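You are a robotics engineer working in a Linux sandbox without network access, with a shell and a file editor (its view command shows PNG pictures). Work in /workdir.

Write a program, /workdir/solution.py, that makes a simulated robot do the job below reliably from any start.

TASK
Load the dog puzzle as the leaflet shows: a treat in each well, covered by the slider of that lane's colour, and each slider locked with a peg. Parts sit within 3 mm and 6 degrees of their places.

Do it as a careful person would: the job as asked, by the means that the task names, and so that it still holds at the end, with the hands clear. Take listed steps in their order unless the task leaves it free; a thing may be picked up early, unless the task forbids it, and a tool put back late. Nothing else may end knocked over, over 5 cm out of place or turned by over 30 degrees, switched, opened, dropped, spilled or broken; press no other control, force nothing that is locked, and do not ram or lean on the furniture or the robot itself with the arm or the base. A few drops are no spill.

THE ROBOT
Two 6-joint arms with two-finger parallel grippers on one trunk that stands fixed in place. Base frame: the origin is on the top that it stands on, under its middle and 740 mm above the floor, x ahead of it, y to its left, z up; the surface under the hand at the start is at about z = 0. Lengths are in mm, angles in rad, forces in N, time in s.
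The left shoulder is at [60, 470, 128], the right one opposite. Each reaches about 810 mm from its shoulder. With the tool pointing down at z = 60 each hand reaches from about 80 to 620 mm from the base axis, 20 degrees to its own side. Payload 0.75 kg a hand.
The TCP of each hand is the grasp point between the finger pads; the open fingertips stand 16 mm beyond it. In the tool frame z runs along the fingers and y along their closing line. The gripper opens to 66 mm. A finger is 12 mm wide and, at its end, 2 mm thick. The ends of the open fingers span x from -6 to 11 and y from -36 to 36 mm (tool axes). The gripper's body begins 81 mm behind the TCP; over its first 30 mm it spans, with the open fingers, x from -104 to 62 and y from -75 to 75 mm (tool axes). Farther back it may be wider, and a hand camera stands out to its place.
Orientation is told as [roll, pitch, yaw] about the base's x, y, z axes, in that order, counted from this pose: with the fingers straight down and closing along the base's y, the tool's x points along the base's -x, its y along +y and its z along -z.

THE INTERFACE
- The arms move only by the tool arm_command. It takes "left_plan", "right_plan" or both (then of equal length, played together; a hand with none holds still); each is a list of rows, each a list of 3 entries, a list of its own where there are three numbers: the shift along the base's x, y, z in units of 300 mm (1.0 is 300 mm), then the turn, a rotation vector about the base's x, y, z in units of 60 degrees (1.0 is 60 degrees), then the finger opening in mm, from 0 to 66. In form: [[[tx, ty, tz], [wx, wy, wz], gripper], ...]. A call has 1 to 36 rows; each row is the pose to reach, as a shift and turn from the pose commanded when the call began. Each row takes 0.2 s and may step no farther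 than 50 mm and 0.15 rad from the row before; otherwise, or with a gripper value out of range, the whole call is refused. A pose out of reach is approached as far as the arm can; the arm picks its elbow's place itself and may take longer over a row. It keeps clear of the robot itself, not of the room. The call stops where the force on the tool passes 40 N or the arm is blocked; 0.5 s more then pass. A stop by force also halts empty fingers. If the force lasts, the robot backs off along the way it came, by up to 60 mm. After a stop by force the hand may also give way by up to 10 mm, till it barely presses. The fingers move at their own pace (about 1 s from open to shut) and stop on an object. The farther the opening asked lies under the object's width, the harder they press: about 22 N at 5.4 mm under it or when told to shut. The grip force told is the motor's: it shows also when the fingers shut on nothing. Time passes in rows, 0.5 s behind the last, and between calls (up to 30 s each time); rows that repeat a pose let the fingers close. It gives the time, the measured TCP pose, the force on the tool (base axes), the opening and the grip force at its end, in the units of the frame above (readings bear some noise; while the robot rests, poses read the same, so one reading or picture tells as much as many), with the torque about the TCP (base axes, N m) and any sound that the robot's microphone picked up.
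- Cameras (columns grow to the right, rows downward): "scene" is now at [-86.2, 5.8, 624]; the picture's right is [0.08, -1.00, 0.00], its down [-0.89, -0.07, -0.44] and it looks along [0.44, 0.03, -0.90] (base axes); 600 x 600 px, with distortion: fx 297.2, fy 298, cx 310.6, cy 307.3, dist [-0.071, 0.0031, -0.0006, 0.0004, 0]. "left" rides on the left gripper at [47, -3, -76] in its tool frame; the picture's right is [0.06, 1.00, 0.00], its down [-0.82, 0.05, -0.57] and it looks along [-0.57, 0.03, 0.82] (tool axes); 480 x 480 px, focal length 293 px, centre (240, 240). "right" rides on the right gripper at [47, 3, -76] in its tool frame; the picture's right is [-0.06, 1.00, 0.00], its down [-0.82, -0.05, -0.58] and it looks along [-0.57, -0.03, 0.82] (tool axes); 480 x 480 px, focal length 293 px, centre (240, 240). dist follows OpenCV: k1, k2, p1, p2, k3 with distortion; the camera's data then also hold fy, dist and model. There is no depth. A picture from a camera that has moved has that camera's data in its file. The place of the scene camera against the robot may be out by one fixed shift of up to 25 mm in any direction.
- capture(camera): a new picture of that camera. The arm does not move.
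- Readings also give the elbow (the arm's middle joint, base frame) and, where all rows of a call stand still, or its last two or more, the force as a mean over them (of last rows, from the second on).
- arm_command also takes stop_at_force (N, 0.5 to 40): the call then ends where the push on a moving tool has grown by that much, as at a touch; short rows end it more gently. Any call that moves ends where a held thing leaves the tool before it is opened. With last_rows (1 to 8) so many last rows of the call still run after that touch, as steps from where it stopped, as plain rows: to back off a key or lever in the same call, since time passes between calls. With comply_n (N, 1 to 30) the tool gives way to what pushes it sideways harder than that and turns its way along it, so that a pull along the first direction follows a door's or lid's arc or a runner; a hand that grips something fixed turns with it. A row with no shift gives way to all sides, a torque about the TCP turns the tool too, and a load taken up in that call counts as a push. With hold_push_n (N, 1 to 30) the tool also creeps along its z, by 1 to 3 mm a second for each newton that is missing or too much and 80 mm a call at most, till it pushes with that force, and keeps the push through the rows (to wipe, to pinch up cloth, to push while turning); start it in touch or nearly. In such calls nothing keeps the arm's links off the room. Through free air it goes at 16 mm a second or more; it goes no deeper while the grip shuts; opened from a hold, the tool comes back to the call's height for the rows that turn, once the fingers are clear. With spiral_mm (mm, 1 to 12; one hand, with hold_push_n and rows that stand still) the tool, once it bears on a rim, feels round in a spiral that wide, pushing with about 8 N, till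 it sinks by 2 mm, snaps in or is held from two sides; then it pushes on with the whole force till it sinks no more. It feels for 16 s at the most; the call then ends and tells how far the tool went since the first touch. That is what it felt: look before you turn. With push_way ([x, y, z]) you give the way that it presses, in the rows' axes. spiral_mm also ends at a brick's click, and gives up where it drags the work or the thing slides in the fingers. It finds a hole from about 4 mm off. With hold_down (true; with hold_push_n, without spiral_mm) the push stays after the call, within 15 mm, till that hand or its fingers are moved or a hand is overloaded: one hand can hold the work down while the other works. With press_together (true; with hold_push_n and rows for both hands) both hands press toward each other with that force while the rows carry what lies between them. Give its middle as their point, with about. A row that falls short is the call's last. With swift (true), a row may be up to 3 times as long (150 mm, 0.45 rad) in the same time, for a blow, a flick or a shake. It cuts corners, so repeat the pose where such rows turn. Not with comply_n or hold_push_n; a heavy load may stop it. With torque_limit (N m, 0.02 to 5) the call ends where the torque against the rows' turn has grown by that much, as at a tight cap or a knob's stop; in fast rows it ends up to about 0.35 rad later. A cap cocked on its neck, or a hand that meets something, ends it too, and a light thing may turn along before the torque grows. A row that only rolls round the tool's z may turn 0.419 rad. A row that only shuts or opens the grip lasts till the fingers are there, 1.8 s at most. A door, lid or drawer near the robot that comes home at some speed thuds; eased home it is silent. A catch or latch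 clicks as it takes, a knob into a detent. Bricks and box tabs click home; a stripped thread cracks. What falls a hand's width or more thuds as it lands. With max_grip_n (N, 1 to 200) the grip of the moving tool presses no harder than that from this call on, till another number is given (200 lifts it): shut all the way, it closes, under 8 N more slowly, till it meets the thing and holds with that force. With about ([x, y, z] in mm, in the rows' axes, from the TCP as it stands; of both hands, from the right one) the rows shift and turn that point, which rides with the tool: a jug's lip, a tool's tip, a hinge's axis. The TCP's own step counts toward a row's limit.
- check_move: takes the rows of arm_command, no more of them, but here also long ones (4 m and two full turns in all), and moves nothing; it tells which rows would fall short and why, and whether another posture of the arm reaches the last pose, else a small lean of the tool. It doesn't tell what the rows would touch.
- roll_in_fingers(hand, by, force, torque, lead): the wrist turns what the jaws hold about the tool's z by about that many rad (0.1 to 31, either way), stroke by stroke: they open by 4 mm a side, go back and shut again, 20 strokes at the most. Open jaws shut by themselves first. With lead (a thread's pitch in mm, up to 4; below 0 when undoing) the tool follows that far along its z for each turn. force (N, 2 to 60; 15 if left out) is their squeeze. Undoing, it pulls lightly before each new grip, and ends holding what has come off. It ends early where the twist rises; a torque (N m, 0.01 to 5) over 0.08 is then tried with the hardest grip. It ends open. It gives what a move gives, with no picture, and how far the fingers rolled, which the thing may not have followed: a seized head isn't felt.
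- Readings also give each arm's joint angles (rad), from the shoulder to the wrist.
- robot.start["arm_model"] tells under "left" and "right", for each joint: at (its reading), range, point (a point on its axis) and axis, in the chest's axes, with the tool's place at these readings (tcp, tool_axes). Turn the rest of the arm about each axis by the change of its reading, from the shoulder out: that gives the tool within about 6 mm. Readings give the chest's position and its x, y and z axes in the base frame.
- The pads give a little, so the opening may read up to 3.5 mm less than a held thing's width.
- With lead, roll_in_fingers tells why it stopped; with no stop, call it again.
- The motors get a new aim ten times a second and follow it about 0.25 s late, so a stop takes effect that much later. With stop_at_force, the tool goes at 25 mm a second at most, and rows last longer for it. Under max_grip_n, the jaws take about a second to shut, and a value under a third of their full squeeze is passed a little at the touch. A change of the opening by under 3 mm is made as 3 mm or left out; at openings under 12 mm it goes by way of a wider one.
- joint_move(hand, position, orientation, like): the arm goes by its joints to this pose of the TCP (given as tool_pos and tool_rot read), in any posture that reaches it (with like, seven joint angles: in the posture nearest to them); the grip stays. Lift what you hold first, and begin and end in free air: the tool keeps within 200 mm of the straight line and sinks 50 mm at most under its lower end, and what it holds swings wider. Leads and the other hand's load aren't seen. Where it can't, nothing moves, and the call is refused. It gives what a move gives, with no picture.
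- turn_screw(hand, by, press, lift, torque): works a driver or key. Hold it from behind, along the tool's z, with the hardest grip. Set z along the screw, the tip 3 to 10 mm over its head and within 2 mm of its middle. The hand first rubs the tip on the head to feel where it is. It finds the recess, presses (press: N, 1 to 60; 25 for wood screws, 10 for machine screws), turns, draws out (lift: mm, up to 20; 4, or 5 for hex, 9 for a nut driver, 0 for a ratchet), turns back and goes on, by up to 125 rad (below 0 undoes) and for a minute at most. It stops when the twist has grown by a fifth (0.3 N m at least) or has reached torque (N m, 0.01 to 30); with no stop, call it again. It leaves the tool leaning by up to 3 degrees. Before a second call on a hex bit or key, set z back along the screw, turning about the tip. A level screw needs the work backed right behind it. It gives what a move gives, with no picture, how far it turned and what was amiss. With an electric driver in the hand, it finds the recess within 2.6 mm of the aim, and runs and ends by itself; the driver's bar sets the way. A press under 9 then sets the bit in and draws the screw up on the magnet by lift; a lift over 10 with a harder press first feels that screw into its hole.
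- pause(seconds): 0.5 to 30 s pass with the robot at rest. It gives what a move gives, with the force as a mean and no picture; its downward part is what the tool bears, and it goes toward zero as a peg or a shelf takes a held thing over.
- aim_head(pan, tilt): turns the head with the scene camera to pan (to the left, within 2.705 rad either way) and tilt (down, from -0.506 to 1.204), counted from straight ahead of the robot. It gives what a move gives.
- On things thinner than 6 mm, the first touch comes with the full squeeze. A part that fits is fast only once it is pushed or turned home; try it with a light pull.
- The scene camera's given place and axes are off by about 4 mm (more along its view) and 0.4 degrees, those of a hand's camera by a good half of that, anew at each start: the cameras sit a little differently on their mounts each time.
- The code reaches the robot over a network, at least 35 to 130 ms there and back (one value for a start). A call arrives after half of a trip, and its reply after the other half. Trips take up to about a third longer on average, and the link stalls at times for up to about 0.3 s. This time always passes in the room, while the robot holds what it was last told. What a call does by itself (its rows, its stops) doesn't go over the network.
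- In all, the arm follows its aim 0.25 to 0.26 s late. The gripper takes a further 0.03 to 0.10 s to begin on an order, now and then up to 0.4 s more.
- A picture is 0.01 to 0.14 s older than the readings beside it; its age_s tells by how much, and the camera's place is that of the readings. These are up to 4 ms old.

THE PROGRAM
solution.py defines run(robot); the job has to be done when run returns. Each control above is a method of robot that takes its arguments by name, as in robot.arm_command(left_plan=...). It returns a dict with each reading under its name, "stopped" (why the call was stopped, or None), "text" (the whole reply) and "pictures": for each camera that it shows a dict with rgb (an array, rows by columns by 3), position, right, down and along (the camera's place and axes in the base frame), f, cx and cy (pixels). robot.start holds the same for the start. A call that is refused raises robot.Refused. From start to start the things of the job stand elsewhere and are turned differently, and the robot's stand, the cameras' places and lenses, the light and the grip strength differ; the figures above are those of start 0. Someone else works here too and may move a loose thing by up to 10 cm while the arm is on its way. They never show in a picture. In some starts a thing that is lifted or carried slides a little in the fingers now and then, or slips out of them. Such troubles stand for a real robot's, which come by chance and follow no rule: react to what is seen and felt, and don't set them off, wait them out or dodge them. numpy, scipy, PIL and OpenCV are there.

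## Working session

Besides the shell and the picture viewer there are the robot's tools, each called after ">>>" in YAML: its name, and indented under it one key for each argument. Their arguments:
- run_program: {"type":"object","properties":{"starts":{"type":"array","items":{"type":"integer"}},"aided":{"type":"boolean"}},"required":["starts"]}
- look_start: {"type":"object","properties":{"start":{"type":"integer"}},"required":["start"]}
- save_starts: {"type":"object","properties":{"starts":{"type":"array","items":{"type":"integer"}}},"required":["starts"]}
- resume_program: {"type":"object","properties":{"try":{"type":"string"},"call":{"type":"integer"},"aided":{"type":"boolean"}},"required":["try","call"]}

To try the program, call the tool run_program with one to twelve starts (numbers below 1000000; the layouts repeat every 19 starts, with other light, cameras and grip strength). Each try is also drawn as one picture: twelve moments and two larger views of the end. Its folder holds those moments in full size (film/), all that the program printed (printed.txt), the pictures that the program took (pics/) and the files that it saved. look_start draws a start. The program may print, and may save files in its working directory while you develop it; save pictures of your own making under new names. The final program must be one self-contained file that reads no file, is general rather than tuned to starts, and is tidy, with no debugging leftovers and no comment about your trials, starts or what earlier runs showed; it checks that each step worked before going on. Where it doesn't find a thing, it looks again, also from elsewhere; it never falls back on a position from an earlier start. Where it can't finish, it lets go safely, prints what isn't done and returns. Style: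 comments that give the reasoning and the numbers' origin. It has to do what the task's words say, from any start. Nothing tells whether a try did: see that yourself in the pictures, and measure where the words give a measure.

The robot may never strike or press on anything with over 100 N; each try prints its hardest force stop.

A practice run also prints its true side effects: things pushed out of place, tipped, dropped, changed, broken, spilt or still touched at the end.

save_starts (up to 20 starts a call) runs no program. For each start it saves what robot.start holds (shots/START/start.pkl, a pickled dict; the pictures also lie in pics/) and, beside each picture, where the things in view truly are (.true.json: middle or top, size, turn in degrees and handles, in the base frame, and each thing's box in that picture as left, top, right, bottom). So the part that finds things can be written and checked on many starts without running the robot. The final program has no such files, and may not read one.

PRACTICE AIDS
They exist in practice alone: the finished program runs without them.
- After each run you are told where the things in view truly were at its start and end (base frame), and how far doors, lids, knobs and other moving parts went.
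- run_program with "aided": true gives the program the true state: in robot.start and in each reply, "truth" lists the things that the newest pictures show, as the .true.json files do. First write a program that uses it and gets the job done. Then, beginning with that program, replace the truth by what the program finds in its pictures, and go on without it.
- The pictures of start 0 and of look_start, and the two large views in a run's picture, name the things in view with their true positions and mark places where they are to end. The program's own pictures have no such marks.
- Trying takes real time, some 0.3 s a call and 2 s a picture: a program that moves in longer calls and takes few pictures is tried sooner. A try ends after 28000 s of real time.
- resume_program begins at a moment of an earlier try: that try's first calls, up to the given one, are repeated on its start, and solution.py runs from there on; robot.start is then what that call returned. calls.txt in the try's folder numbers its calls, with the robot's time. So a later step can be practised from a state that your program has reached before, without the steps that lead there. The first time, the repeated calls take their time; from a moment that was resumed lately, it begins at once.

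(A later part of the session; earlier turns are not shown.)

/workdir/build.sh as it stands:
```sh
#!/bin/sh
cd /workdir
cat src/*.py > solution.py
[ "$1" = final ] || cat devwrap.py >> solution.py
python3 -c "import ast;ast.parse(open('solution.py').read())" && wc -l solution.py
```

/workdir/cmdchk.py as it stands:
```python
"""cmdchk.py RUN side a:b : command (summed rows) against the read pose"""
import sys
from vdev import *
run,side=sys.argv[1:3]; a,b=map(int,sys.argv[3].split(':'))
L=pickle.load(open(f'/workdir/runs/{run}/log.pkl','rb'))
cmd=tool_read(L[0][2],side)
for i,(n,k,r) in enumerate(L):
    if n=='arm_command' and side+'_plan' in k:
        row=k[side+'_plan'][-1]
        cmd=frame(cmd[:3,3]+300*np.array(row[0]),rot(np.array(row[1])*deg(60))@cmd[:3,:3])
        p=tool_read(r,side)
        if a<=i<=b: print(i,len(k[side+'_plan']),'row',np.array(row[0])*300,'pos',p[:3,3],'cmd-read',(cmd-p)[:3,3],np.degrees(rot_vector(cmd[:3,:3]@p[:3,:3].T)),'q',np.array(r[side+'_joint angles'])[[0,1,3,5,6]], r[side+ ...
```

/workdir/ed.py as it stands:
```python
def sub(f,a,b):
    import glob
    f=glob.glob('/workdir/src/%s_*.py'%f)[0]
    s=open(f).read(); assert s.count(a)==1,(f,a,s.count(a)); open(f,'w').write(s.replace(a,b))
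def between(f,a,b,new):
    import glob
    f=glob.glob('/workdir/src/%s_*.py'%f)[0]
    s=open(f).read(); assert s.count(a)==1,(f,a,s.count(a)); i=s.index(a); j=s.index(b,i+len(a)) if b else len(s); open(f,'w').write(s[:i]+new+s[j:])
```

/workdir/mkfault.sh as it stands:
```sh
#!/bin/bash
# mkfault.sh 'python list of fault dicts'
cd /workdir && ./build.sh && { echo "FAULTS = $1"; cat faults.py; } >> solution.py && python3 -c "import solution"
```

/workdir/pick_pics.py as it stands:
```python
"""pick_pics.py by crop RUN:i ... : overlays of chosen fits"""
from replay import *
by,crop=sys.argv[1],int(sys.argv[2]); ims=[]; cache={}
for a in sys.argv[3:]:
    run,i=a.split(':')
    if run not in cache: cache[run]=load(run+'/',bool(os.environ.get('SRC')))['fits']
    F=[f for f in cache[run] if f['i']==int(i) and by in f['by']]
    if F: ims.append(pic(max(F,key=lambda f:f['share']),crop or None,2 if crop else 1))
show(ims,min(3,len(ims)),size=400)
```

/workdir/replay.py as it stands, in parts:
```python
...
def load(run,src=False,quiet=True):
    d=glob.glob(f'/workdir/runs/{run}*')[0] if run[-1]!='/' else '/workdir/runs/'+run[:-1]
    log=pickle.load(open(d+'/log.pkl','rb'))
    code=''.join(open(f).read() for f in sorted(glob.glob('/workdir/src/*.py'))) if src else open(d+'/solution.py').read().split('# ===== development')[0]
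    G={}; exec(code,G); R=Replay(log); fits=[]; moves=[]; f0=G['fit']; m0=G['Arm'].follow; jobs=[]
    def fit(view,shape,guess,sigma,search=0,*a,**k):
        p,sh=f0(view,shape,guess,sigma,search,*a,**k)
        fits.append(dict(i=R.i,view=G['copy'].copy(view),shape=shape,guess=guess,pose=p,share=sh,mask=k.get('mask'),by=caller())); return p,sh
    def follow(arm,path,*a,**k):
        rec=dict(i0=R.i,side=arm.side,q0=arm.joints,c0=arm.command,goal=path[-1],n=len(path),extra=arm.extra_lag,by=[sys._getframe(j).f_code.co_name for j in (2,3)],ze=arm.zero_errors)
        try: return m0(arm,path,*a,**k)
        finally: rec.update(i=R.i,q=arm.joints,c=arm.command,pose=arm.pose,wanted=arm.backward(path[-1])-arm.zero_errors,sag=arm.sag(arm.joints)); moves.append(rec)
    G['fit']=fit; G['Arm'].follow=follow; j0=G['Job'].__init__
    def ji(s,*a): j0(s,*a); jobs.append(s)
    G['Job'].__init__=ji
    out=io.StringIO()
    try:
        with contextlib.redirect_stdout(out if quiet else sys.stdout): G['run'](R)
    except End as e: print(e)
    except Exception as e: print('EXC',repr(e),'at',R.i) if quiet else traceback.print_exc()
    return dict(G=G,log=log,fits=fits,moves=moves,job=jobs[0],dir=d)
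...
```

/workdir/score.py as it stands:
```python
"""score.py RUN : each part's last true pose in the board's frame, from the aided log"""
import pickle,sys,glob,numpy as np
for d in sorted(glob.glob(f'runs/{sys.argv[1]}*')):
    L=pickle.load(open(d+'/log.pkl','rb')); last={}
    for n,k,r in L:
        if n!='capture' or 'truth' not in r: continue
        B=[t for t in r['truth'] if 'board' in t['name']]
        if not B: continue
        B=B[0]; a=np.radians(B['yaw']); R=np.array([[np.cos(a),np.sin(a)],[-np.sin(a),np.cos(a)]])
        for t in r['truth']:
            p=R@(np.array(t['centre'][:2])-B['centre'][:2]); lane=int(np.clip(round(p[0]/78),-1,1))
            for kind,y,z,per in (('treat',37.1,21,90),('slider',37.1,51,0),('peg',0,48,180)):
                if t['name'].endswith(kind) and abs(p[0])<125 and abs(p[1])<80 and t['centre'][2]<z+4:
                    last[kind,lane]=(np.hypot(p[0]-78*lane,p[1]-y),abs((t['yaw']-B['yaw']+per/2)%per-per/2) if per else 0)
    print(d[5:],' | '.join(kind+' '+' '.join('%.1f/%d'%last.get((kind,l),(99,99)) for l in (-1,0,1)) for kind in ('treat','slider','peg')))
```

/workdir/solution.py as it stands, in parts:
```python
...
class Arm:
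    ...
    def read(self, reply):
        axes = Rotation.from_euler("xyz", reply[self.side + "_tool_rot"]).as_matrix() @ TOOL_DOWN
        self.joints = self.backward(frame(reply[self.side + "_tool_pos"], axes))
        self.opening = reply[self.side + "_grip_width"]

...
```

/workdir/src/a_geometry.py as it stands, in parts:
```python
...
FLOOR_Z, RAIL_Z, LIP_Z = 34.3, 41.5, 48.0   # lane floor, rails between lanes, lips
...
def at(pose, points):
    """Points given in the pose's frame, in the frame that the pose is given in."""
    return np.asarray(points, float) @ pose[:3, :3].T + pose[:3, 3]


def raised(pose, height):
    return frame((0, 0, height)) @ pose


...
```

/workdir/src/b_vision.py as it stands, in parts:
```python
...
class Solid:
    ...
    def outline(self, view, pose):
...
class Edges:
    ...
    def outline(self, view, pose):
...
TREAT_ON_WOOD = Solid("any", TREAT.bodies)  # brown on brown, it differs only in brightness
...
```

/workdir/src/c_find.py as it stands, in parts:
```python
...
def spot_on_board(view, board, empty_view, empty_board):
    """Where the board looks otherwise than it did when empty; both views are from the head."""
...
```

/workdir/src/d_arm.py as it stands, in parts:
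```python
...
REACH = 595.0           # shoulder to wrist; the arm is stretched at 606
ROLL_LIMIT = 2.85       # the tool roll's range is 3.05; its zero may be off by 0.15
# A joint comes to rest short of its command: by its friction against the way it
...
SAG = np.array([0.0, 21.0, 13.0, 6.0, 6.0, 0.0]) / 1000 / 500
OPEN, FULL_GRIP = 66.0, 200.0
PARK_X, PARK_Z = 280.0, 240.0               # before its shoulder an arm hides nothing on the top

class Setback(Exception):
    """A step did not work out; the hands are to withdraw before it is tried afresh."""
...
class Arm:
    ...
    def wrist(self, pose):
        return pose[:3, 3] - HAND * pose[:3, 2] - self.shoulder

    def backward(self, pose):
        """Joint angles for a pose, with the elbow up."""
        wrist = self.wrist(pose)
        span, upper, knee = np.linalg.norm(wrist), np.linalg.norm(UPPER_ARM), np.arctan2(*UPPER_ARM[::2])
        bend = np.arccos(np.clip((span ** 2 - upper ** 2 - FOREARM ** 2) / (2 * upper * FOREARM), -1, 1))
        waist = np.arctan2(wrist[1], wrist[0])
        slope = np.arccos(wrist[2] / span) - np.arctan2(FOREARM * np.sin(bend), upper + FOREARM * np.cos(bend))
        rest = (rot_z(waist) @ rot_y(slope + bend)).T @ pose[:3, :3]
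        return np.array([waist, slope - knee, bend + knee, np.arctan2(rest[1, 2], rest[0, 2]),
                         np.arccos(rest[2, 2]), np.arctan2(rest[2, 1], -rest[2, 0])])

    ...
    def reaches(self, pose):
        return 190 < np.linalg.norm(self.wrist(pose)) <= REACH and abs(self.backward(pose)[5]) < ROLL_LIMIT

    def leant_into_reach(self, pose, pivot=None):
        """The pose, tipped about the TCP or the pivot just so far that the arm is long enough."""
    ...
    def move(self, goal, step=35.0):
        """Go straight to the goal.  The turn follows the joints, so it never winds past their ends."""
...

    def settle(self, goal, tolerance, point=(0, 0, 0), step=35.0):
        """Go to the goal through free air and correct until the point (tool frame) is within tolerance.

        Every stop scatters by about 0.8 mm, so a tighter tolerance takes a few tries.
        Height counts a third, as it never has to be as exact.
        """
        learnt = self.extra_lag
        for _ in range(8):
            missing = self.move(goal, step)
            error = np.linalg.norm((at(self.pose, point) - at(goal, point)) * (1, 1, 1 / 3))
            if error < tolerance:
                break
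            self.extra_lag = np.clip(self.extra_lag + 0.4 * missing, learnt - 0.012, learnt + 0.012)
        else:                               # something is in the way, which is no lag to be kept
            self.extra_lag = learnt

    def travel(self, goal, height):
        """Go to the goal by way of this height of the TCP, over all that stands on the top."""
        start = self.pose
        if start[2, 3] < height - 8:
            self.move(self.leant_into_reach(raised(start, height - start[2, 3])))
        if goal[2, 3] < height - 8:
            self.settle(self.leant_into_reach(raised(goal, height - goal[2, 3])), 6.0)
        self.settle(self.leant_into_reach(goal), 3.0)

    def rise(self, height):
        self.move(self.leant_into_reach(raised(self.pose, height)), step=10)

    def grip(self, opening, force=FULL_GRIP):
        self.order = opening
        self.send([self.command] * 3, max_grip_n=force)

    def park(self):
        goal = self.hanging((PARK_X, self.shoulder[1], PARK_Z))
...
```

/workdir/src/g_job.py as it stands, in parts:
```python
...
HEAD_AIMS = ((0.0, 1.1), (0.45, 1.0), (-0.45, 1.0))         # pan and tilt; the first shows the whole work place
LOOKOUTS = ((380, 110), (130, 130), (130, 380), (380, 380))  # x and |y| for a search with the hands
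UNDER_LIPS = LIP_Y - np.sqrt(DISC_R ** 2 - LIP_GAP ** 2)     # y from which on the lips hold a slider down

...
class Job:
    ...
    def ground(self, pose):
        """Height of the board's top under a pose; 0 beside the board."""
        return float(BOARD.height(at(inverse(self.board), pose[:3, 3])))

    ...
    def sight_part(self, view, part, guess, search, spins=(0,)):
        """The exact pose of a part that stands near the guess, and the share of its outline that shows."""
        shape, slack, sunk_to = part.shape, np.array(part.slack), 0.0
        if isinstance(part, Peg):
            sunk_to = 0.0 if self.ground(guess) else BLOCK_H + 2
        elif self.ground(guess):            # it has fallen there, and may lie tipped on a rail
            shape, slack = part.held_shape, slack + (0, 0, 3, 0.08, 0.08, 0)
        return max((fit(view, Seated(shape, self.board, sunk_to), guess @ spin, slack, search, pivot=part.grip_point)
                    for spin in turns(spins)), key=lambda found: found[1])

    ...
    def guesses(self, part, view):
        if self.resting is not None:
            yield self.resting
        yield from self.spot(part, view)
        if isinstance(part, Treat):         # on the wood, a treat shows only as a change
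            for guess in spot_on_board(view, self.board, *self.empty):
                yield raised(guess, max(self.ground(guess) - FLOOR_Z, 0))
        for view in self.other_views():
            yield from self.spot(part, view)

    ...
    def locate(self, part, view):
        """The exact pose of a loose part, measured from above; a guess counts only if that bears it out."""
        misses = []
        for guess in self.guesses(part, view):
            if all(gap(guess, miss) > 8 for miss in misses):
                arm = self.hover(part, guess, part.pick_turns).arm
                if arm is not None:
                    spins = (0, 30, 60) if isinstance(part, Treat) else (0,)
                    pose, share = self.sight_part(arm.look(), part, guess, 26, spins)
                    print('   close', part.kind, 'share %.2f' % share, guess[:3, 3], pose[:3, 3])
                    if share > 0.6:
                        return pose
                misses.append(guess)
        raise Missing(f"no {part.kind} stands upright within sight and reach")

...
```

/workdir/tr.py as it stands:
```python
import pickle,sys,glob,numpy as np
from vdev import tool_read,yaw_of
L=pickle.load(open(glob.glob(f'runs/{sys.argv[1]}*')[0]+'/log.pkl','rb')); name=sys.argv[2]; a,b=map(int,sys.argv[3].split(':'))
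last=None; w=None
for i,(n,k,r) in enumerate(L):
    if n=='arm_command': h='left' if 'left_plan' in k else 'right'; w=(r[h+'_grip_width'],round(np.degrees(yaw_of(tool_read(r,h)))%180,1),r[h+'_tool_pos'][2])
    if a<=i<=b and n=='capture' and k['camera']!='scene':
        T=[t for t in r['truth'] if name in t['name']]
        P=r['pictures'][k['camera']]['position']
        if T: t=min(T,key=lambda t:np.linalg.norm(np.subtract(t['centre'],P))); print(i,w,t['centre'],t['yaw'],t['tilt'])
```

```bash
cd /workdir && for s in 1 5 8; do echo == $s; awk '$1>=160 && $1<=310' runs/018_start$s/trace.txt | grep -E "treat"; done; python3 tr.py 018_start1 treat 160:215
```

```text
== 1
166    close treat share 0.80 [255. 219.   4.] [258.7  222.42   3.62]
166  treat for the yellow lane left cost 0.2 [258.7  222.42   3.62] rest None
179    held treat 0.94 0.30 [-0.01  0.    0.47] [-0.   -1.36  0.  ]
184    held treat 0.94 0.30 [ 0.05 -0.    0.23] [ 0.   -0.57 -0.  ]
192    held treat 0.97 0.30 [-0.08  0.02  0.17] [ 0.   -0.45 -0.  ]
194    lower treat short 1.4 tip [ 1.19  0.54 13.23]
195    lower treat short 2.0 tip [1.7  0.58 7.93]
196    lower treat short 1.0 tip [1.21 0.69 1.03]
205    check treat in the yellow lane share 0.54 [-0.57  0.87  0.19] [-0.01 -0.    1.27]
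213    check treat in the red lane: none
221    close treat share 0.84 [231.  -66.   34.3] [231.75 -72.48  28.4 ]
221  treat for the red lane left cost 0.0 [231.75 -72.48  28.4 ] rest None
248    held treat 0.71 0.30 [-0.7   0.02 -0.  ] [-0.   -0.33  0.  ]
248 FAULT treat back
253    held treat 0.88 0.30 [0.14 0.02 0.2 ] [ 0.   -0.39 -0.  ]
258    held treat 1.00 0.30 [-0.09  0.01  0.06] [ 0.   -0.19 -0.  ]
258 treat for the red lane: (injected) put it back
271    lower treat short -1.3 tip [-5.63 -0.86 10.74]
272    lower treat short -1.1 tip [-4.77 -1.2   4.72]
273    lower treat short -0.5 tip [-2.17 -0.72 -0.82]
283    check treat in the red lane: none
286    close treat share 0.86 [232.45 -69.46  32.95] [232.42 -67.18  35.89]
286  treat for the red lane right cost 0.1 [232.42 -67.18  35.89] rest None
305    held treat 0.94 0.30 [-0.45 -0.01 -0.05] [0.   0.06 0.  ]
310    held treat 0.97 0.30 [ 0.08 -0.01 -0.05] [ 0.    0.33 -0.  ]
== 5
162    check treat in the yellow lane: none
169    close treat share 0.93 [276. 195.   4.] [278.62 197.63   3.65]
169  treat for the yellow lane left cost 0.1 [278.62 197.63   3.65] rest None
184    held treat 0.91 0.30 [ 0.85 -0.02  0.49] [ 0.   -0.77  0.  ]
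189    held treat 0.82 0.30 [-0.01 -0.02  0.15] [ 0.   -0.34 -0.  ]
195    held treat 0.97 0.30 [-0.05 -0.02  0.02] [ 0.    0.04 -0.  ]
198    lower treat short 0.6 tip [ 0.31  0.13 12.46]
199    lower treat short 0.8 tip [-0.68  0.21  6.75]
200    lower treat short -0.6 tip [-0.9   0.13 -0.61]
206    check treat in the yellow lane share 0.43 [ 0.41  0.14 -0.07] [-0.    0.01  2.39]
212    check treat in the red lane: none
215    close treat share 0.93 [207.  -15.   34.3] [208.56 -16.5   33.48]
215  treat for the red lane left cost 0.2 [208.56 -16.5   33.48] rest None
228    held treat 1.00 0.30 [ 0.08 -0.    0.38] [-0.  -0.9 -0. ]
228 FAULT treat back
233    held treat 0.82 0.30 [ 0.05 -0.03 -0.04] [ 0.    0.04 -0.  ]
236    held treat 0.97 0.30 [ 0.   -0.06 -0.16] [ 0.    0.65 -0.  ]
236 treat for the red lane: (injected) put it back
242    lower treat short 0.6 tip [-0.36 -0.01 13.28]
243    lower treat short 1.7 tip [ 0.08 -0.3   8.  ]
244    lower treat short 1.6 tip [ 0.56 -0.6   1.61]
253    check treat in the red lane: none
258    close treat share 0.94 [208.35 -16.11  33.88] [208.99 -16.78  33.97]
258  treat for the red lane left cost 0.2 [208.99 -16.78  33.97] rest None
274    held treat 1.00 0.30 [-0.16  0.01  0.32] [-0.   -0.92  0.  ]
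279    held treat 0.79 0.30 [ 0.12  0.   -0.04] [-0.    0.18  0.  ]
282    held treat 1.00 0.30 [-0.09 -0.03 -0.03] [ 0.    0.14 -0.  ]
284    lower treat short -0.0 tip [ 0.18  0.55 11.82]
285    lower treat short 0.6 tip [-0.04  0.6   6.51]
286    lower treat short 0.1 tip [-0.29  0.59  0.11]
291    check treat in the red lane share 0.37 [ 0.48  0.4  -0.17] [-0.    0.02 -3.88]
== 8
168    check treat in the yellow lane: none
175    close treat share 0.95 [ 99. 165.   4.] [100.97 166.72   3.6 ]
175  treat for the yellow lane left cost 0.6 [100.97 166.72   3.6 ] rest None
187    held treat 1.00 0.30 [-0.01 -0.    0.4 ] [ 0.   -1.02  0.  ]
193    held treat 1.00 0.30 [0.11 0.01 0.38] [-0.   -1.04  0.  ]
196    held treat 0.94 0.30 [-0.25 -0.02 -0.31] [0.   0.83 0.  ]
199    lower treat short 1.2 tip [ 0.53  1.02 13.01]
200    lower treat short 1.4 tip [0.79 0.55 7.31]
201    lower treat short 0.4 tip [0.08 0.05 0.42]
206    check treat in the yellow lane share 0.54 [-0.03 -0.92 -0.07] [-0.   -0.   -0.08]
214    check treat in the red lane: none
221    close treat share 0.91 [195.   63.   34.3] [197.7   61.52  34.55]
221  treat for the red lane left cost 0.2 [197.7   61.52  34.55] rest None
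237    held treat 1.00 0.30 [0.15 0.01 0.43] [-0.   -1.12  0.  ]
237 FAULT treat back
242    held treat 0.94 0.30 [0.16 0.01 0.12] [-0.   -0.33  0.  ]
245    held treat 0.94 0.30 [-0.25 -0.03 -0.2 ] [ 0.    0.44 -0.  ]
245 treat for the red lane: (injected) put it back
252    lower treat short 0.6 tip [-0.42  0.91 13.24]
253    lower treat short 0.6 tip [-0.02  0.95  6.98]
254    lower treat short -0.0 tip [-0.01  0.64 -0.01]
264    check treat in the red lane: none
271    close treat share 0.64 [197.61  61.8   34.13] [198.73  62.58  34.78]
271  treat for the red lane left cost 0.2 [198.73  62.58  34.78] rest None
292    held treat 1.00 0.30 [-0.15 -0.01  0.36] [ 0.   -0.85 -0.  ]
297    held treat 1.00 0.30 [ 0.14 -0.06  0.15] [ 0.  -0.1 -0. ]
301    held treat 0.93 0.30 [-0.22  0.   -0.27] [0.  0.8 0. ]
307    lower treat short 0.5 tip [ 0.21  0.06 12.34]
308    lower treat short 0.8 tip [0.55 0.45 6.77]
309    lower treat short 0.8 tip [0.4  0.4  0.77]
166 (36.0, np.float64(89.7), 109.3) [259.0, 221.0, 9.0] -4.0 90
170 (36.0, np.float64(88.7), 63.1) [259.0, 221.0, 9.0] -4.0 90
174 (36.0, np.float64(89.5), 25.8) [259.0, 221.0, 9.0] -4.0 90
179 (16.2, np.float64(88.9), 60.9) [258.0, 222.0, 46.0] -28.0 90
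184 (16.2, np.float64(87.8), 99.2) [225.0, 11.0, 84.0] 75.0 91
192 (16.2, np.float64(87.9), 62.4) [226.0, 12.0, 47.0] 86.0 92
205 (19.2, np.float64(87.5), 87.8) [226.0, 13.0, 21.0] -99.0 90
213 (36.0, np.float64(88.2), 111.0) [233.0, -70.0, 43.0] -92.0 0
```

```bash
cd /workdir && cat > x1.py <<'E'
from ed import *
between('d','''    def settle(self, goal, tolerance''','''    def rise(self''','''    def settle(self, goal, tolerance, point=(0, 0, 0), step=35.0):
        """Go to the goal and correct until the point (tool frame) is within tolerance.

        Every stop scatters by about 0.8 mm, so a tighter tolerance takes a few tries.
        Height counts a third, as it never has to be as exact.
        """
        learnt = self.extra_lag
        for attempt in range(8):
            missing = self.move(goal, step)
            error = at(self.pose, point) - at(goal, point)
            if np.linalg.norm(error * (1, 1, 1 / 3)) < tolerance:
                return
            if attempt > 0 and error[2] > BEYOND_LAG:
                self.extra_lag = learnt
                raise Setback(f"something is in the {self.side} hand's way")
            self.extra_lag = np.clip(self.extra_lag + 0.4 * missing, learnt - 0.012, learnt + 0.012)
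        self.extra_lag = learnt             # what did not help is not kept

    def travel(self, goal, height):
        """Go to the goal by way of this height of the TCP, over all that stands on the top."""
        start, over = self.pose, self.leant_into_reach(raised(goal, max(height - goal[2, 3], 0)))
        if start[2, 3] < height - 8:
            self.move(self.leant_into_reach(raised(start, height - start[2, 3])))
        for _ in range(3):
            missing = self.move(over)
            if np.linalg.norm((self.pose - over)[:3, 3]) < BEYOND_LAG:
                break
            # Up here nothing blocks the arm, so it is the tracked command that is wrong, as after a stop.
            self.command = self.command - missing
        if np.linalg.norm((self.pose - goal)[:3, 3]) > 3:
            self.settle(self.leant_into_reach(goal), 3.0)

''')
sub('d','''OPEN, FULL_GRIP = 66.0, 200.0
''','''BEYOND_LAG = 9.0                            # with both made up for, a free arm stops nearer to its goal
OPEN, FULL_GRIP = 66.0, 200.0
''')
sub('g','''LOOKOUTS = ((380, 110), (130, 130), (130, 380), (380, 380))  # x and |y| for a search with the hands
''','''LOOKOUTS = ((380, 110), (130, 130), (380, 380))             # x and |y| for the hands' search; none near a shoulder
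''')
sub('g','''        elif self.ground(guess):            # it has fallen there, and may lie tipped on a rail
            shape, slack = part.held_shape, slack + (0, 0, 3, 0.08, 0.08, 0)
''','''        elif isinstance(part, Treat) and self.ground(guess):
            shape, guess = TREAT_ON_WOOD, raised(guess, max(self.ground(guess), FLOOR_Z) - guess[2, 3])
        elif self.ground(guess):            # a slider there may lie tipped on a rail
            slack = slack + (0, 0, 3, 0.08, 0.08, 0)
''')
sub('g','''            for guess in spot_on_board(view, self.board, *self.empty):
                yield raised(guess, max(self.ground(guess) - FLOOR_Z, 0))
''','''            yield from spot_on_board(view, self.board, *self.empty)[:3]
''')
sub('g','''                    if share > 0.6:
                        return pose
''','''                    # The board's own edges and shadows can fake two thirds of a treat's outline.
                    if share > (0.75 if isinstance(part, Treat) and self.ground(pose) else 0.6):
                        return pose
''')
E
python3 x1.py; cat > lagst.py <<'E'
from replay import *
import sys
D=load(sys.argv[1]+'/'); M=D['moves']
E=[];Z=[];prev=None
for m in M:
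    e=(m['pose']-m['goal'])[:3,3]
    same=prev is not None and np.allclose(prev['goal'],m['goal'])
    if m['by']==['settle','travel'] and not same: E.append(np.linalg.norm(e))
    if m['by'][0]=='settle' and same: Z.append(e[2])
    prev=m
print(sys.argv[1],'travel first',np.sort(E)[::-1][:6].round(1),len(E),'later z',np.sort(Z)[::-1][:4].round(1),len(Z))
E
ls runs | grep -E '^01[37]_' | OMP_NUM_THREADS=1 timeout 550 xargs -P2 -I{} python3 lagst.py {} 2>&1
```

```text
013_start1001 travel first [6.5 5.7 5.3 5.2 5.2 4.6] 55 later z [4.3 2.4 2.2 2.2] 62
013_start10010 travel first [6.  4.1 4.1 4.1 3.9 3.7] 69 later z [3.2 2.7 2.6 2.5] 121
013_start11011 travel first [6.9 6.1 5.9 5.8 5.6 5.2] 54 later z [5.3 2.8 2.8 2.8] 83
013_start12012 travel first [5.8 5.8 5.4 4.3 4.1 4. ] 64 later z [1.9 1.6 1.5 1.4] 60
013_start3003 travel first [4.6 4.5 3.9 3.4 3.3 3.2] 46 later z [2.6 1.1 1.  0.9] 24
013_start2002 travel first [3.6 3.6 3.4 3.3 3.3 3.3] 70 later z [3.2 2.9 2.7 1.7] 34
013_start4004 travel first [6.  5.2 5.1 5.  4.4 4.3] 59 later z [3.  2.6 2.4 1.9] 51
013_start5005 travel first [6.3 5.  5.  4.7 4.5 4.1] 57 later z [1.8 1.8 1.6 1.4] 64
013_start7007 travel first [5.8 4.9 4.7 4.3 4.  3.6] 50 later z [4.5 3.8 3.4 2.9] 44
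013_start6006 travel first [5.2 4.9 4.3 4.3 3.6 3.4] 59 later z [3.5 2.8 1.7 1.3] 44
013_start9009 travel first [5.9 4.1 4.  3.5 3.1 3. ] 51 later z [2.4 2.  1.7 1.1] 23
013_start8008 travel first [5.1 4.2 3.9 3.6 3.5 3.3] 59 later z [1.5 1.2 1.  1. ] 47
017_start3003 travel first [5.3 5.2 4.5 4.  3.8 3.7] 52 later z [1.7 1.7 1.4 1.2] 46
017_start10010 travel first [6.1 5.5 4.8 4.7 4.6 4.6] 61 later z [3.6 3.  2.4 2.3] 78
017_start8008 travel first [5.6 5.5 4.6 4.5 4.2 4.1] 54 later z [3.1 2.6 2.2 2.1] 73
```

```bash
cd /workdir && cat > x1.py <<'E'
from ed import *
sub('d','''        return 190 < np.linalg.norm(self.wrist(pose)) <= REACH and abs(self.backward(pose)[5]) < ROLL_LIMIT
''','''        wrist = self.wrist(pose)
        return (np.hypot(*wrist[:2]) > FOLDED and np.linalg.norm(wrist) <= REACH
                and abs(self.backward(pose)[5]) < ROLL_LIMIT)
''')
sub('d','''ROLL_LIMIT = 2.85''','''FOLDED = 150.0          # waist's axis to wrist; nearer, the elbow is at its stop and the waist has to spin
ROLL_LIMIT = 2.85''')
E
python3 x1.py; ./mkfault.sh "[dict(treat=['board','head','high'],slider=['board','high','back'],peg=['back','head',None]), dict(treat=['back','hands','high'],slider=['home','stop_early','hands'],peg=['hands','back',None])]"
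```

```text
1529 solution.py
```

>>> run_program:
  starts: [0,4,7,2,9,13]
  aided: true

```text
start 0: the program ran to its end; ended at 829 s after 734 calls; force stops 0; side effects: none; picture: runs/019_start0/film.png
truly, at the start (base frame, mm): dog puzzle board middle [226.0, -19.0, 24.0], turned 166.0 degrees; liver treat middle [59.0, 287.0, 13.0], turned -76.0 degrees; red slider middle [337.0, -312.0, 17.0], turned -132.0 degrees; bone peg middle [278.0, 326.0, 41.0], turned -14.0 degrees; liver treat middle [88.0, 235.0, 13.0], turned -56.0 degrees; yellow slider middle [378.0, -218.0, 17.0], turned 100.0 degrees; bone peg middle [263.0, 263.0, 41.0], turned -14.0 degrees; liver treat middle [117.0, 182.0, 13.0], turned -36.0 degrees; blue slider middle [191.0, -258.0, 17.0], turned -20.0 degrees; bone peg middle [248.0, 200.0, 41.0], turned -14.0 degrees; peg block middle [263.0, 263.0, 11.0], turned -104.0 degrees; leaflet middle [541.0, -6.0, 133.0], turned -90.0 degrees; treat dish middle [88.0, 235.0, 5.0], turned -61.0 degrees
truly, at the end (base frame, mm): dog puzzle board middle [226.0, -19.0, 24.0], turned 166.0 degrees; red slider middle [291.0, -75.0, 51.0], turned -167.0 degrees; bone peg middle [226.0, -19.0, 48.0], turned -14.0 degrees; yellow slider middle [216.0, -56.0, 51.0], turned 93.0 degrees; bone peg middle [150.0, 0.0, 48.0], turned -14.0 degrees; blue slider middle [142.0, -38.0, 51.0], turned -7.0 degrees; bone peg middle [302.0, -38.0, 48.0], turned -14.0 degrees; peg block middle [263.0, 262.0, 11.0], turned -104.0 degrees; potted coleus middle [550.0, -569.0, 136.0], turned -90.0 degrees; treat dish middle [88.0, 235.0, 5.0], turned -61.0 degrees
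40 FAULTS 1 {'treat': ['back', 'hands', 'high'], 'slider': ['home', 'stop_early', 'hands'], 'peg': ['hands', 'back', None]}
56 FAULT treat back
66 treat for the red lane: (injected) put it back
141 The treat for the red lane lies 0.9 mm and 5 degrees off its place; the fingers cannot reach it down there.
224 FAULT treat high
230 treat for the blue lane: (injected) the thing left the tool
308 FAULT slider home
314 slider for the red lane: (injected) the thing left the tool
420 FAULT slider stop_early
420 slider for the yellow lane: (injected) stop early
623 FAULT peg back
632 peg for the yellow lane: (injected) put it back
734 The puzzle is loaded.

start 4: the program ran to its end; ended at 942 s after 775 calls; force stops 0; side effects: none; picture: runs/019_start4/film.png
truly, at the start (base frame, mm): dog puzzle board middle [241.0, 104.0, 24.0], turned -140.0 degrees; liver treat middle [276.0, 464.0, 13.0], turned -100.0 degrees; red slider middle [438.0, -288.0, 17.0], turned -54.0 degrees; bone peg middle [425.0, 461.0, 41.0], turned 11.0 degrees; liver treat middle [281.0, 404.0, 13.0], turned -80.0 degrees; yellow slider middle [406.0, -93.0, 17.0], turned -19.0 degrees; bone peg middle [437.0, 397.0, 41.0], turned 11.0 degrees; liver treat middle [286.0, 344.0, 13.0], turned -60.0 degrees; blue slider middle [231.0, -128.0, 17.0], turned 109.0 degrees; bone peg middle [450.0, 333.0, 41.0], turned 11.0 degrees; treat dish middle [281.0, 404.0, 5.0], turned -85.0 degrees; peg block middle [437.0, 397.0, 11.0], turned -79.0 degrees; leaflet middle [610.0, 50.0, 133.0], turned -94.0 degrees
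truly, at the end (base frame, mm): dog puzzle board middle [322.0, 77.0, 24.0], turned -138.0 degrees; red slider middle [405.0, 99.0, 51.0], turned 68.0 degrees; bone peg middle [322.0, 77.0, 48.0], turned -139.0 degrees; yellow slider middle [347.0, 48.0, 51.0], turned 6.0 degrees; bone peg middle [381.0, 128.0, 48.0], turned 42.0 degrees; blue slider middle [289.0, -4.0, 51.0], turned 160.0 degrees; bone peg middle [263.0, 25.0, 48.0], turned -139.0 degrees; treat dish middle [281.0, 404.0, 5.0], turned -85.0 degrees; peg block middle [437.0, 397.0, 11.0], turned -79.0 degrees; potted coleus middle [650.0, -419.0, 136.0], turned -90.0 degrees
20 calibration: the board is not where it was
61 FAULTS 1 {'treat': ['back', 'hands', 'high'], 'slider': ['home', 'stop_early', 'hands'], 'peg': ['hands', 'back', None]}
77 FAULT treat back
86 treat for the blue lane: (injected) put it back
218 FAULT treat high
224 treat for the red lane: (injected) the thing left the tool
298 FAULT slider home
304 slider for the blue lane: (injected) the thing left the tool
402 FAULT slider stop_early
402 slider for the yellow lane: (injected) stop early
648 FAULT peg back
659 peg for the yellow lane: (injected) put it back
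775 The puzzle is loaded.

start 7: the program ran to its end; ended at 913 s after 736 calls; force stops 0; side effects: none; picture: runs/019_start7/film.png
truly, at the start (base frame, mm): dog puzzle board middle [300.0, 55.0, 24.0], turned -173.0 degrees; liver treat middle [195.0, 367.0, 13.0], turned -77.0 degrees; red slider middle [416.0, -255.0, 17.0], turned 31.0 degrees; bone peg middle [397.0, 361.0, 41.0], turned -14.0 degrees; liver treat middle [223.0, 314.0, 13.0], turned -57.0 degrees; yellow slider middle [391.0, -111.0, 17.0], turned -116.0 degrees; bone peg middle [381.0, 298.0, 41.0], turned -14.0 degrees; liver treat middle [251.0, 261.0, 13.0], turned -37.0 degrees; blue slider middle [123.0, -107.0, 17.0], turned 45.0 degrees; bone peg middle [366.0, 235.0, 41.0], turned -14.0 degrees; leaflet middle [583.0, 94.0, 133.0], turned -85.0 degrees; peg block middle [381.0, 298.0, 11.0], turned -104.0 degrees; treat dish middle [223.0, 314.0, 5.0], turned -62.0 degrees
truly, at the end (base frame, mm): dog puzzle board middle [300.0, 55.0, 24.0], turned -173.0 degrees; red slider middle [382.0, 27.0, 51.0], turned 122.0 degrees; bone peg middle [300.0, 55.0, 48.0], turned 8.0 degrees; yellow slider middle [305.0, 17.0, 51.0], turned -114.0 degrees; bone peg middle [223.0, 45.0, 48.0], turned 8.0 degrees; blue slider middle [227.0, 7.0, 51.0], turned 34.0 degrees; bone peg middle [378.0, 65.0, 48.0], turned 7.0 degrees; treat dish middle [223.0, 314.0, 5.0], turned -62.0 degrees; peg block middle [381.0, 297.0, 11.0], turned -104.0 degrees; potted coleus middle [650.0, -469.0, 136.0], turned -90.0 degrees
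42 FAULTS 1 {'treat': ['back', 'hands', 'high'], 'slider': ['home', 'stop_early', 'hands'], 'peg': ['hands', 'back', None]}
60 FAULT treat back
70 treat for the blue lane: (injected) put it back
208 FAULT treat high
214 treat for the red lane: (injected) the thing left the tool
292 FAULT slider home
298 slider for the blue lane: (injected) the thing left the tool
399 FAULT slider stop_early
399 slider for the yellow lane: (injected) stop early
625 FAULT peg back
634 peg for the yellow lane: (injected) put it back
736 The puzzle is loaded.

start 2: the program ran to its end; ended at 1006 s after 799 calls; force stops 0; side effects: none; picture: runs/019_start2/film.png
truly, at the start (base frame, mm): dog puzzle board middle [330.0, 101.0, 24.0], turned 77.0 degrees; liver treat middle [241.0, 477.0, 13.0], turned -99.0 degrees; red slider middle [315.0, -308.0, 17.0], turned 40.0 degrees; bone peg middle [371.0, 440.0, 41.0], turned 5.0 degrees; liver treat middle [247.0, 417.0, 13.0], turned -79.0 degrees; yellow slider middle [344.0, -186.0, 17.0], turned 49.0 degrees; bone peg middle [377.0, 375.0, 41.0], turned 5.0 degrees; liver treat middle [253.0, 358.0, 13.0], turned -59.0 degrees; blue slider middle [171.0, -75.0, 17.0], turned -84.0 degrees; bone peg middle [383.0, 310.0, 41.0], turned 5.0 degrees; peg block middle [377.0, 375.0, 11.0], turned -85.0 degrees; treat dish middle [247.0, 417.0, 5.0], turned -84.0 degrees; leaflet middle [582.0, 209.0, 133.0], turned -86.0 degrees
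truly, at the end (base frame, mm): dog puzzle board middle [330.0, 101.0, 24.0], turned 77.0 degrees; red slider middle [275.0, 33.0, 51.0], turned 52.0 degrees; bone peg middle [330.0, 101.0, 48.0], turned -102.0 degrees; yellow slider middle [293.0, 108.0, 51.0], turned 151.0 degrees; bone peg middle [347.0, 177.0, 48.0], turned -103.0 degrees; blue slider middle [310.0, 185.0, 51.0], turned -45.0 degrees; bone peg middle [312.0, 25.0, 48.0], turned -103.0 degrees; treat dish middle [247.0, 417.0, 5.0], turned -84.0 degrees; peg block middle [377.0, 375.0, 11.0], turned -85.0 degrees; potted coleus middle [650.0, -419.0, 136.0], turned -90.0 degrees; leaflet middle [582.0, 209.0, 133.0], turned -86.0 degrees
44 FAULTS 0 {'treat': ['board', 'head', 'high'], 'slider': ['board', 'high', 'back'], 'peg': ['back', 'head', None]}
64 FAULT treat board
72 treat for the red lane: (injected) the thing left the tool
203 FAULT treat high
209 treat for the blue lane: (injected) the thing left the tool
274 FAULT slider board
280 slider for the red lane: (injected) the thing left the tool
416 FAULT slider high
423 slider for the yellow lane: (injected) the thing left the tool
494 slider for the yellow lane: the slider does not reach its lane's end
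529 FAULT slider back
537 slider for the blue lane: (injected) put it back
624 FAULT peg back
634 peg for the red lane: (injected) put it back
799 The puzzle is loaded.

start 9: the program ran to its end; ended at 863 s after 736 calls; force stops 0; side effects: none; picture: runs/019_start9/film.png
truly, at the start (base frame, mm): dog puzzle board middle [218.0, 27.0, 24.0], turned -29.0 degrees; liver treat middle [276.0, 428.0, 13.0], turned -102.0 degrees; red slider middle [408.0, -326.0, 17.0], turned -149.0 degrees; bone peg middle [420.0, 406.0, 41.0], turned -20.0 degrees; liver treat middle [278.0, 368.0, 13.0], turned -82.0 degrees; yellow slider middle [417.0, -228.0, 17.0], turned 131.0 degrees; bone peg middle [397.0, 345.0, 41.0], turned -20.0 degrees; liver treat middle [281.0, 308.0, 13.0], turned -62.0 degrees; blue slider middle [183.0, -210.0, 17.0], turned -66.0 degrees; bone peg middle [374.0, 284.0, 41.0], turned -20.0 degrees; peg block middle [397.0, 345.0, 11.0], turned -110.0 degrees; treat dish middle [278.0, 368.0, 5.0], turned -87.0 degrees; leaflet middle [596.0, 92.0, 133.0], turned -91.0 degrees
truly, at the end (base frame, mm): dog puzzle board middle [218.0, 28.0, 24.0], turned -28.0 degrees; red slider middle [169.0, 98.0, 51.0], turned -76.0 degrees; bone peg middle [150.0, 64.0, 48.0], turned -29.0 degrees; yellow slider middle [238.0, 61.0, 51.0], turned 159.0 degrees; bone peg middle [218.0, 27.0, 48.0], turned -28.0 degrees; blue slider middle [305.0, 24.0, 51.0], turned -12.0 degrees; bone peg middle [287.0, -10.0, 48.0], turned -28.0 degrees; treat dish middle [278.0, 368.0, 5.0], turned -87.0 degrees; peg block middle [397.0, 345.0, 11.0], turned -111.0 degrees; potted coleus middle [650.0, -469.0, 136.0], turned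 -90.0 degrees
41 FAULTS 0 {'treat': ['board', 'head', 'high'], 'slider': ['board', 'high', 'back'], 'peg': ['back', 'head', None]}
57 FAULT treat board
64 treat for the blue lane: (injected) the thing left the tool
193 FAULT treat high
199 treat for the red lane: (injected) the thing left the tool
263 FAULT slider board
269 slider for the blue lane: (injected) the thing left the tool
324 slider for the blue lane: the slider has caught in its lane
403 FAULT slider high
409 slider for the yellow lane: (injected) the thing left the tool
487 FAULT slider back
496 slider for the red lane: (injected) put it back
580 FAULT peg back
590 peg for the blue lane: (injected) put it back
736 The puzzle is loaded.

start 13: the program ran to its end; ended at 860 s after 745 calls; force stops 0; side effects: none; picture: runs/019_start13/film.png
truly, at the start (base frame, mm): dog puzzle board middle [235.0, 94.0, 24.0], turned -4.0 degrees; liver treat middle [259.0, 412.0, 13.0], turned -90.0 degrees; red slider middle [517.0, -272.0, 17.0], turned 73.0 degrees; bone peg middle [400.0, 392.0, 41.0], turned -4.0 degrees; liver treat middle [274.0, 354.0, 13.0], turned -70.0 degrees; yellow slider middle [348.0, -53.0, 17.0], turned -100.0 degrees; bone peg middle [396.0, 327.0, 41.0], turned -4.0 degrees; liver treat middle [289.0, 296.0, 13.0], turned -50.0 degrees; blue slider middle [226.0, -102.0, 17.0], turned 142.0 degrees; bone peg middle [392.0, 263.0, 41.0], turned -4.0 degrees; leaflet middle [564.0, 102.0, 133.0], turned -84.0 degrees; peg block middle [396.0, 327.0, 11.0], turned -94.0 degrees; treat dish middle [274.0, 354.0, 5.0], turned -75.0 degrees
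truly, at the end (base frame, mm): dog puzzle board middle [235.0, 94.0, 24.0], turned -4.0 degrees; red slider middle [161.0, 138.0, 51.0], turned 128.0 degrees; bone peg middle [157.0, 99.0, 48.0], turned -4.0 degrees; yellow slider middle [239.0, 132.0, 51.0], turned -104.0 degrees; bone peg middle [235.0, 94.0, 48.0], turned -4.0 degrees; blue slider middle [317.0, 126.0, 51.0], turned 166.0 degrees; bone peg middle [313.0, 88.0, 48.0], turned -5.0 degrees; treat dish middle [274.0, 354.0, 5.0], turned -75.0 degrees; peg block middle [395.0, 328.0, 11.0], turned -94.0 degrees; potted coleus middle [650.0, -469.0, 136.0], turned -90.0 degrees
45 FAULTS 0 {'treat': ['board', 'head', 'high'], 'slider': ['board', 'high', 'back'], 'peg': ['back', 'head', None]}
61 FAULT treat board
67 treat for the blue lane: (injected) the thing left the tool
190 FAULT treat high
196 treat for the red lane: (injected) the thing left the tool
270 FAULT slider board
276 slider for the blue lane: (injected) the thing left the tool
363 FAULT slider high
369 slider for the yellow lane: (injected) the thing left the tool
497 FAULT slider back
505 slider for the red lane: (injected) put it back
589 FAULT peg back
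599 peg for the blue lane: (injected) put it back
745 The puzzle is loaded.
```

```bash
cd /workdir && python3 score.py 019; awk '$1>=425 && $1<=512' runs/019_start2/trace.txt | cut -c1-130; echo; awk '$1>=270 && $1<=385' runs/019_start9/trace.txt | cut -c1-130
```

```text
019_start0 treat 1.3/1 1.0/0 0.4/0 | slider 2.0/0 1.4/0 2.0/0 | peg 0.3/0 0.0/0 0.3/0
019_start13 treat 0.5/1 0.4/1 0.8/0 | slider 2.0/0 1.7/0 1.7/0 | peg 0.5/0 0.0/0 0.6/1
019_start2 treat 0.5/0 0.7/0 2.1/1 | slider 1.3/0 1.6/0 1.4/0 | peg 0.5/0 0.0/1 0.5/0
019_start4 treat 1.6/0 1.4/1 1.2/0 | slider 2.6/0 1.4/0 1.2/0 | peg 1.6/0 0.0/1 1.1/1
019_start7 treat 1.6/1 0.5/0 0.7/1 | slider 0.7/0 1.3/0 1.7/0 | peg 0.8/0 0.0/1 0.6/1
019_start9 treat 0.7/1 1.0/0 1.2/0 | slider 2.5/0 2.6/0 0.7/0 | peg 1.1/1 1.0/0 1.4/0
433    check slider in the yellow lane: none
439    close slider share 1.00 [189.  75.   0.] [188.84  75.77   0.5 ]
439  slider for the yellow lane left cost 0.1 [188.84  75.77   0.5 ] rest None
455    held slider 0.99 0.30 [ 0.51 -0.14 -0.13] [-0.19 -0.72 -0.  ]
460    held slider 0.99 0.30 [ 0.06 -0.02 -0.17] [ 0.05 -0.32 -0.  ]
463    held slider 0.99 0.30 [ 0.32 -0.01 -0.14] [-0.1 -0.6  0. ]
469    lower slider short 1.4 tip [-0.45  1.26  6.74]
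470    lower slider short 1.9 tip [1.02 0.75 2.06]
475    check slider in the yellow lane share 0.33 [ -1.03 -66.37   0.69] [-0.01  0.09 -0.  ]
478    check slider in the yellow lane share 0.20 [ -1.29 -37.12   0.53] [-0.01  0.07 -0.  ]
481    check slider in the yellow lane share 0.35 [-1.29 -1.62 -0.3 ] [0.01 0.01 0.  ]
484    check slider in the yellow lane share 0.33 [-1.02 -1.69 -0.47] [ 0.03 -0.   -0.  ]
487    check slider in the yellow lane share 0.35 [-1.19 -1.77 -0.54] [ 0.02 -0.01 -0.  ]
490    check slider in the yellow lane share 0.31 [-0.17 -1.91  0.12] [0. 0. 0.]
493    check slider in the yellow lane share 0.26 [ 1.5  -2.37 -0.32] [ 0.02 -0.02 -0.  ]
494 slider for the yellow lane: the slider does not reach its lane's end
500    check slider in the yellow lane share 0.49 [-2.33 -1.28 -1.1 ] [ 0.04  0.01 -0.  ]
506    check slider in the blue lane: none
511    close slider share 0.94 [168. -78.   0.] [170.47 -72.66   0.75]
511  slider for the blue lane left cost 0.1 [170.47 -72.66   0.75] rest None

279    check slider in the blue lane share 0.22 [ -0.95 -78.34   0.08] [-0.01  0.01  0.  ]
284    close slider share 0.83 [268.73 -43.83  34.38] [268.61 -45.24  34.58]
284  slider for the blue lane left cost 0.1 [268.61 -45.24  34.58] rest None
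302    held slider 0.94 0.30 [ 0.28 -0.37  0.83] [ 0.06 -0.72  0.  ]
307    held slider 0.83 0.30 [ 0.08  0.19 -0.18] [-0.07 -0.48 -0.  ]
310    held slider 0.82 0.30 [-0.06  0.1  -0.26] [ 0.11 -0.06  0.  ]
315    lower slider short 1.6 tip [ 0.92 -0.    7.  ]
316    lower slider short 1.1 tip [ 0.1  -0.76  1.17]
321    check slider in the blue lane share 0.33 [ -0.99 -66.24   0.09] [ 0.02 -0.14 -0.  ]
324    check slider in the blue lane share 0.16 [  1.24 -50.25   0.53] [-0.07 -0.08  0.  ]
324 slider for the blue lane: the slider has caught in its lane
330    check slider in the blue lane share 0.24 [  1.33 -46.73  -0.34] [ 0.03 -0.02  0.  ]
335    close slider share 0.86 [286.06 -17.47  33.98] [286.16 -17.46  33.38]
335  slider for the blue lane left cost 0.1 [286.16 -17.46  33.38] rest None
350    held slider 0.88 0.30 [ 0.16  0.1  -0.23] [ 0.18 -0.14  0.  ]
355    held slider 0.90 0.30 [ 0.25 -0.1  -0.22] [-0.07 -0.53 -0.  ]
358    held slider 0.92 0.30 [ 0.05  0.01 -0.12] [-0.11 -0.49  0.  ]
360    lower slider short -0.5 tip [0.31 0.51 4.97]
361    lower slider short 1.1 tip [-0.15 -0.22  1.22]
366    check slider in the blue lane share 0.30 [ -1.22 -66.73   0.13] [ 0.04 -0.16 -0.  ]
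369    check slider in the blue lane share 0.15 [  1.52 -39.22  -0.33] [-0.04 -0.11  0.  ]
372    check slider in the blue lane share 0.49 [-0.15 -0.1   0.63] [-0.19  0.1   0.  ]
376    check slider in the blue lane share 0.39 [ 0.65 -0.37 -0.32] [-0.01  0.01  0.  ]
382    check slider in the yellow lane: none
```

```bash
cd /workdir && sed -i 's/fits.append(dict(i=R.i/fits.append(dict(i=R.i/' replay.py && cat >> replay.py <<'E'
E
python3 - <<'E'
import re
s=open('/workdir/replay.py').read()
s=s.replace("""    G={}; exec(code,G);""","""    full=open(d+'/solution.py').read()
    if 'FAULTS = ' in full: code+='\\n'+full[full.index('FAULTS = '):]
    G={}; exec(code,G);""")
open('/workdir/replay.py','w').write(s)
E
python3 pick_pics.py sight_seated 170 019_start9:321 019_start9:324 019_start9:330 019_start2:481 019_start2:493 019_start2:500; python3 cmdchk.py 019_start9 left 315:326 | cut -c1-170;  python3 cmdchk.py 019_start2 left 476:496 | cut -c1-170
```

```text
315 3 row [  0.16   3.1  -23.61] pos [269.3 -33.6  74.8] cmd-read [ 1.57 -1.75 -2.27] [ 0.35 -0.46  0.36] q [1.22 0.62 1.17 1.21 0.15] 15.0
316 4 row [ 0.04 -0.04 -5.45] pos [269.4 -33.8  68.9] cmd-read [ 1.52 -1.58 -1.82] [ 0.55 -0.55  0.29] q [1.22 0.63 1.18 1.19 0.15] 14.7
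317 3 row [-4.7   0.51 13.56] pos [267.4 -31.6  68.9] cmd-read [-1.18 -3.27 11.74] [-0.6  -1.    0.22] q [1.22 0.62 1.2  1.18 0.16] 14.7
318 3 row [0. 0. 0.] pos [266.3 -30.5  69.1] cmd-read [-0.08 -4.37 11.54] [-1.01 -1.08  0.2 ] q [1.22 0.62 1.2  1.19 0.16] 27.8
319 1 row [ 0.14 -1.03  7.5 ] pos [265.4 -31.1  70.5] cmd-read [ 0.96 -4.8  17.64] [-1.44 -1.19  0.03] q [1.22 0.61 1.2  1.19 0.16] 27.8
322 6 row [25.58 27.12 -6.47] pos [280.9 -10.   68.6] cmd-read [11.04  1.21 13.07] [-1.1  -1.29  1.24] q [1.18 0.56 1.29 1.14 0.1 ] 28.2
325 4 row [-11.08  -1.65 107.15] pos [281.3 -10.2 171.8] cmd-read [-0.44 -0.24 17.02] [-1.34 -1.27  0.24] q [1.18 0.51 1.03 1.45 0.06] 27.8
326 14 row [ -3.09 475.26  54.51] pos [277.3 465.6 242.2] cmd-read [ 0.47 -0.78  1.13] [ 0.72 -0.53  0.09] q [-0.01 -0.48  1.98  1.62 -0.09] 27.8
476 6 row [-35.23  13.49  -8.04] pos [322.1 100.   65. ] cmd-read [-0.05 -2.71 11.01] [-0.86 -1.27  0.16] q [ 1.    0.53  1.36  1.43 -0.18] 27.8
479 7 row [-39.23   9.16  -1.54] pos [284.4 109.4  66.2] cmd-read [-1.58 -2.95  8.26] [-0.8 -0.8 -0. ] q [ 1.06  0.44  1.51  1.37 -0.12] 28.1
482 1 row [-1.4   0.03 -0.87] pos [284.2 109.5  65.9] cmd-read [-2.78 -3.02  7.7 ] [-0.9  -0.79 -0.06] q [ 1.06  0.44  1.52  1.36 -0.11] 28.1
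485 1 row [-1.42  0.49 -0.23] pos [284.  109.7  65.8] cmd-read [-4.   -2.73  7.56] [-0.54 -0.58 -0.22] q [ 1.06  0.43  1.53  1.35 -0.11] 28.5
488 1 row [-1.63  0.17 -0.14] pos [283.7 110.3  65.6] cmd-read [-5.33 -3.16  7.62] [-0.57 -0.64 -0.33] q [ 1.06  0.42  1.54  1.33 -0.1 ] 28.5
491 2 row [-1.37  1.14  0.6 ] pos [283.5 111.8  65.7] cmd-read [-6.5  -3.52  8.12] [-0.62 -0.65 -0.16] q [ 1.06  0.41  1.56  1.32 -0.09] 28.9
494 2 row [-0.91  2.26 -0.58] pos [282.2 114.6  66. ] cmd-read [-6.1  -4.06  7.24] [-0.63 -0.47 -0.58] q [ 1.06  0.4   1.58  1.3  -0.08] 28.5
495 4 row [  6.56   3.03 108.87] pos [280.7 112.5 168.3] cmd-read [ 1.95  1.07 13.81] [-1.22 -1.08 -0.29] q [ 1.06  0.31  1.36  1.6  -0.11] 27.8
496 13 row [ -5.13 351.12  62.55] pos [277.1 464.8 243.6] cmd-read [ 0.42 -0.11  1.06] [ 0.2  -0.79 -0.18] q [-0.02 -0.47  1.97  1.64  0.04] 27.8
```

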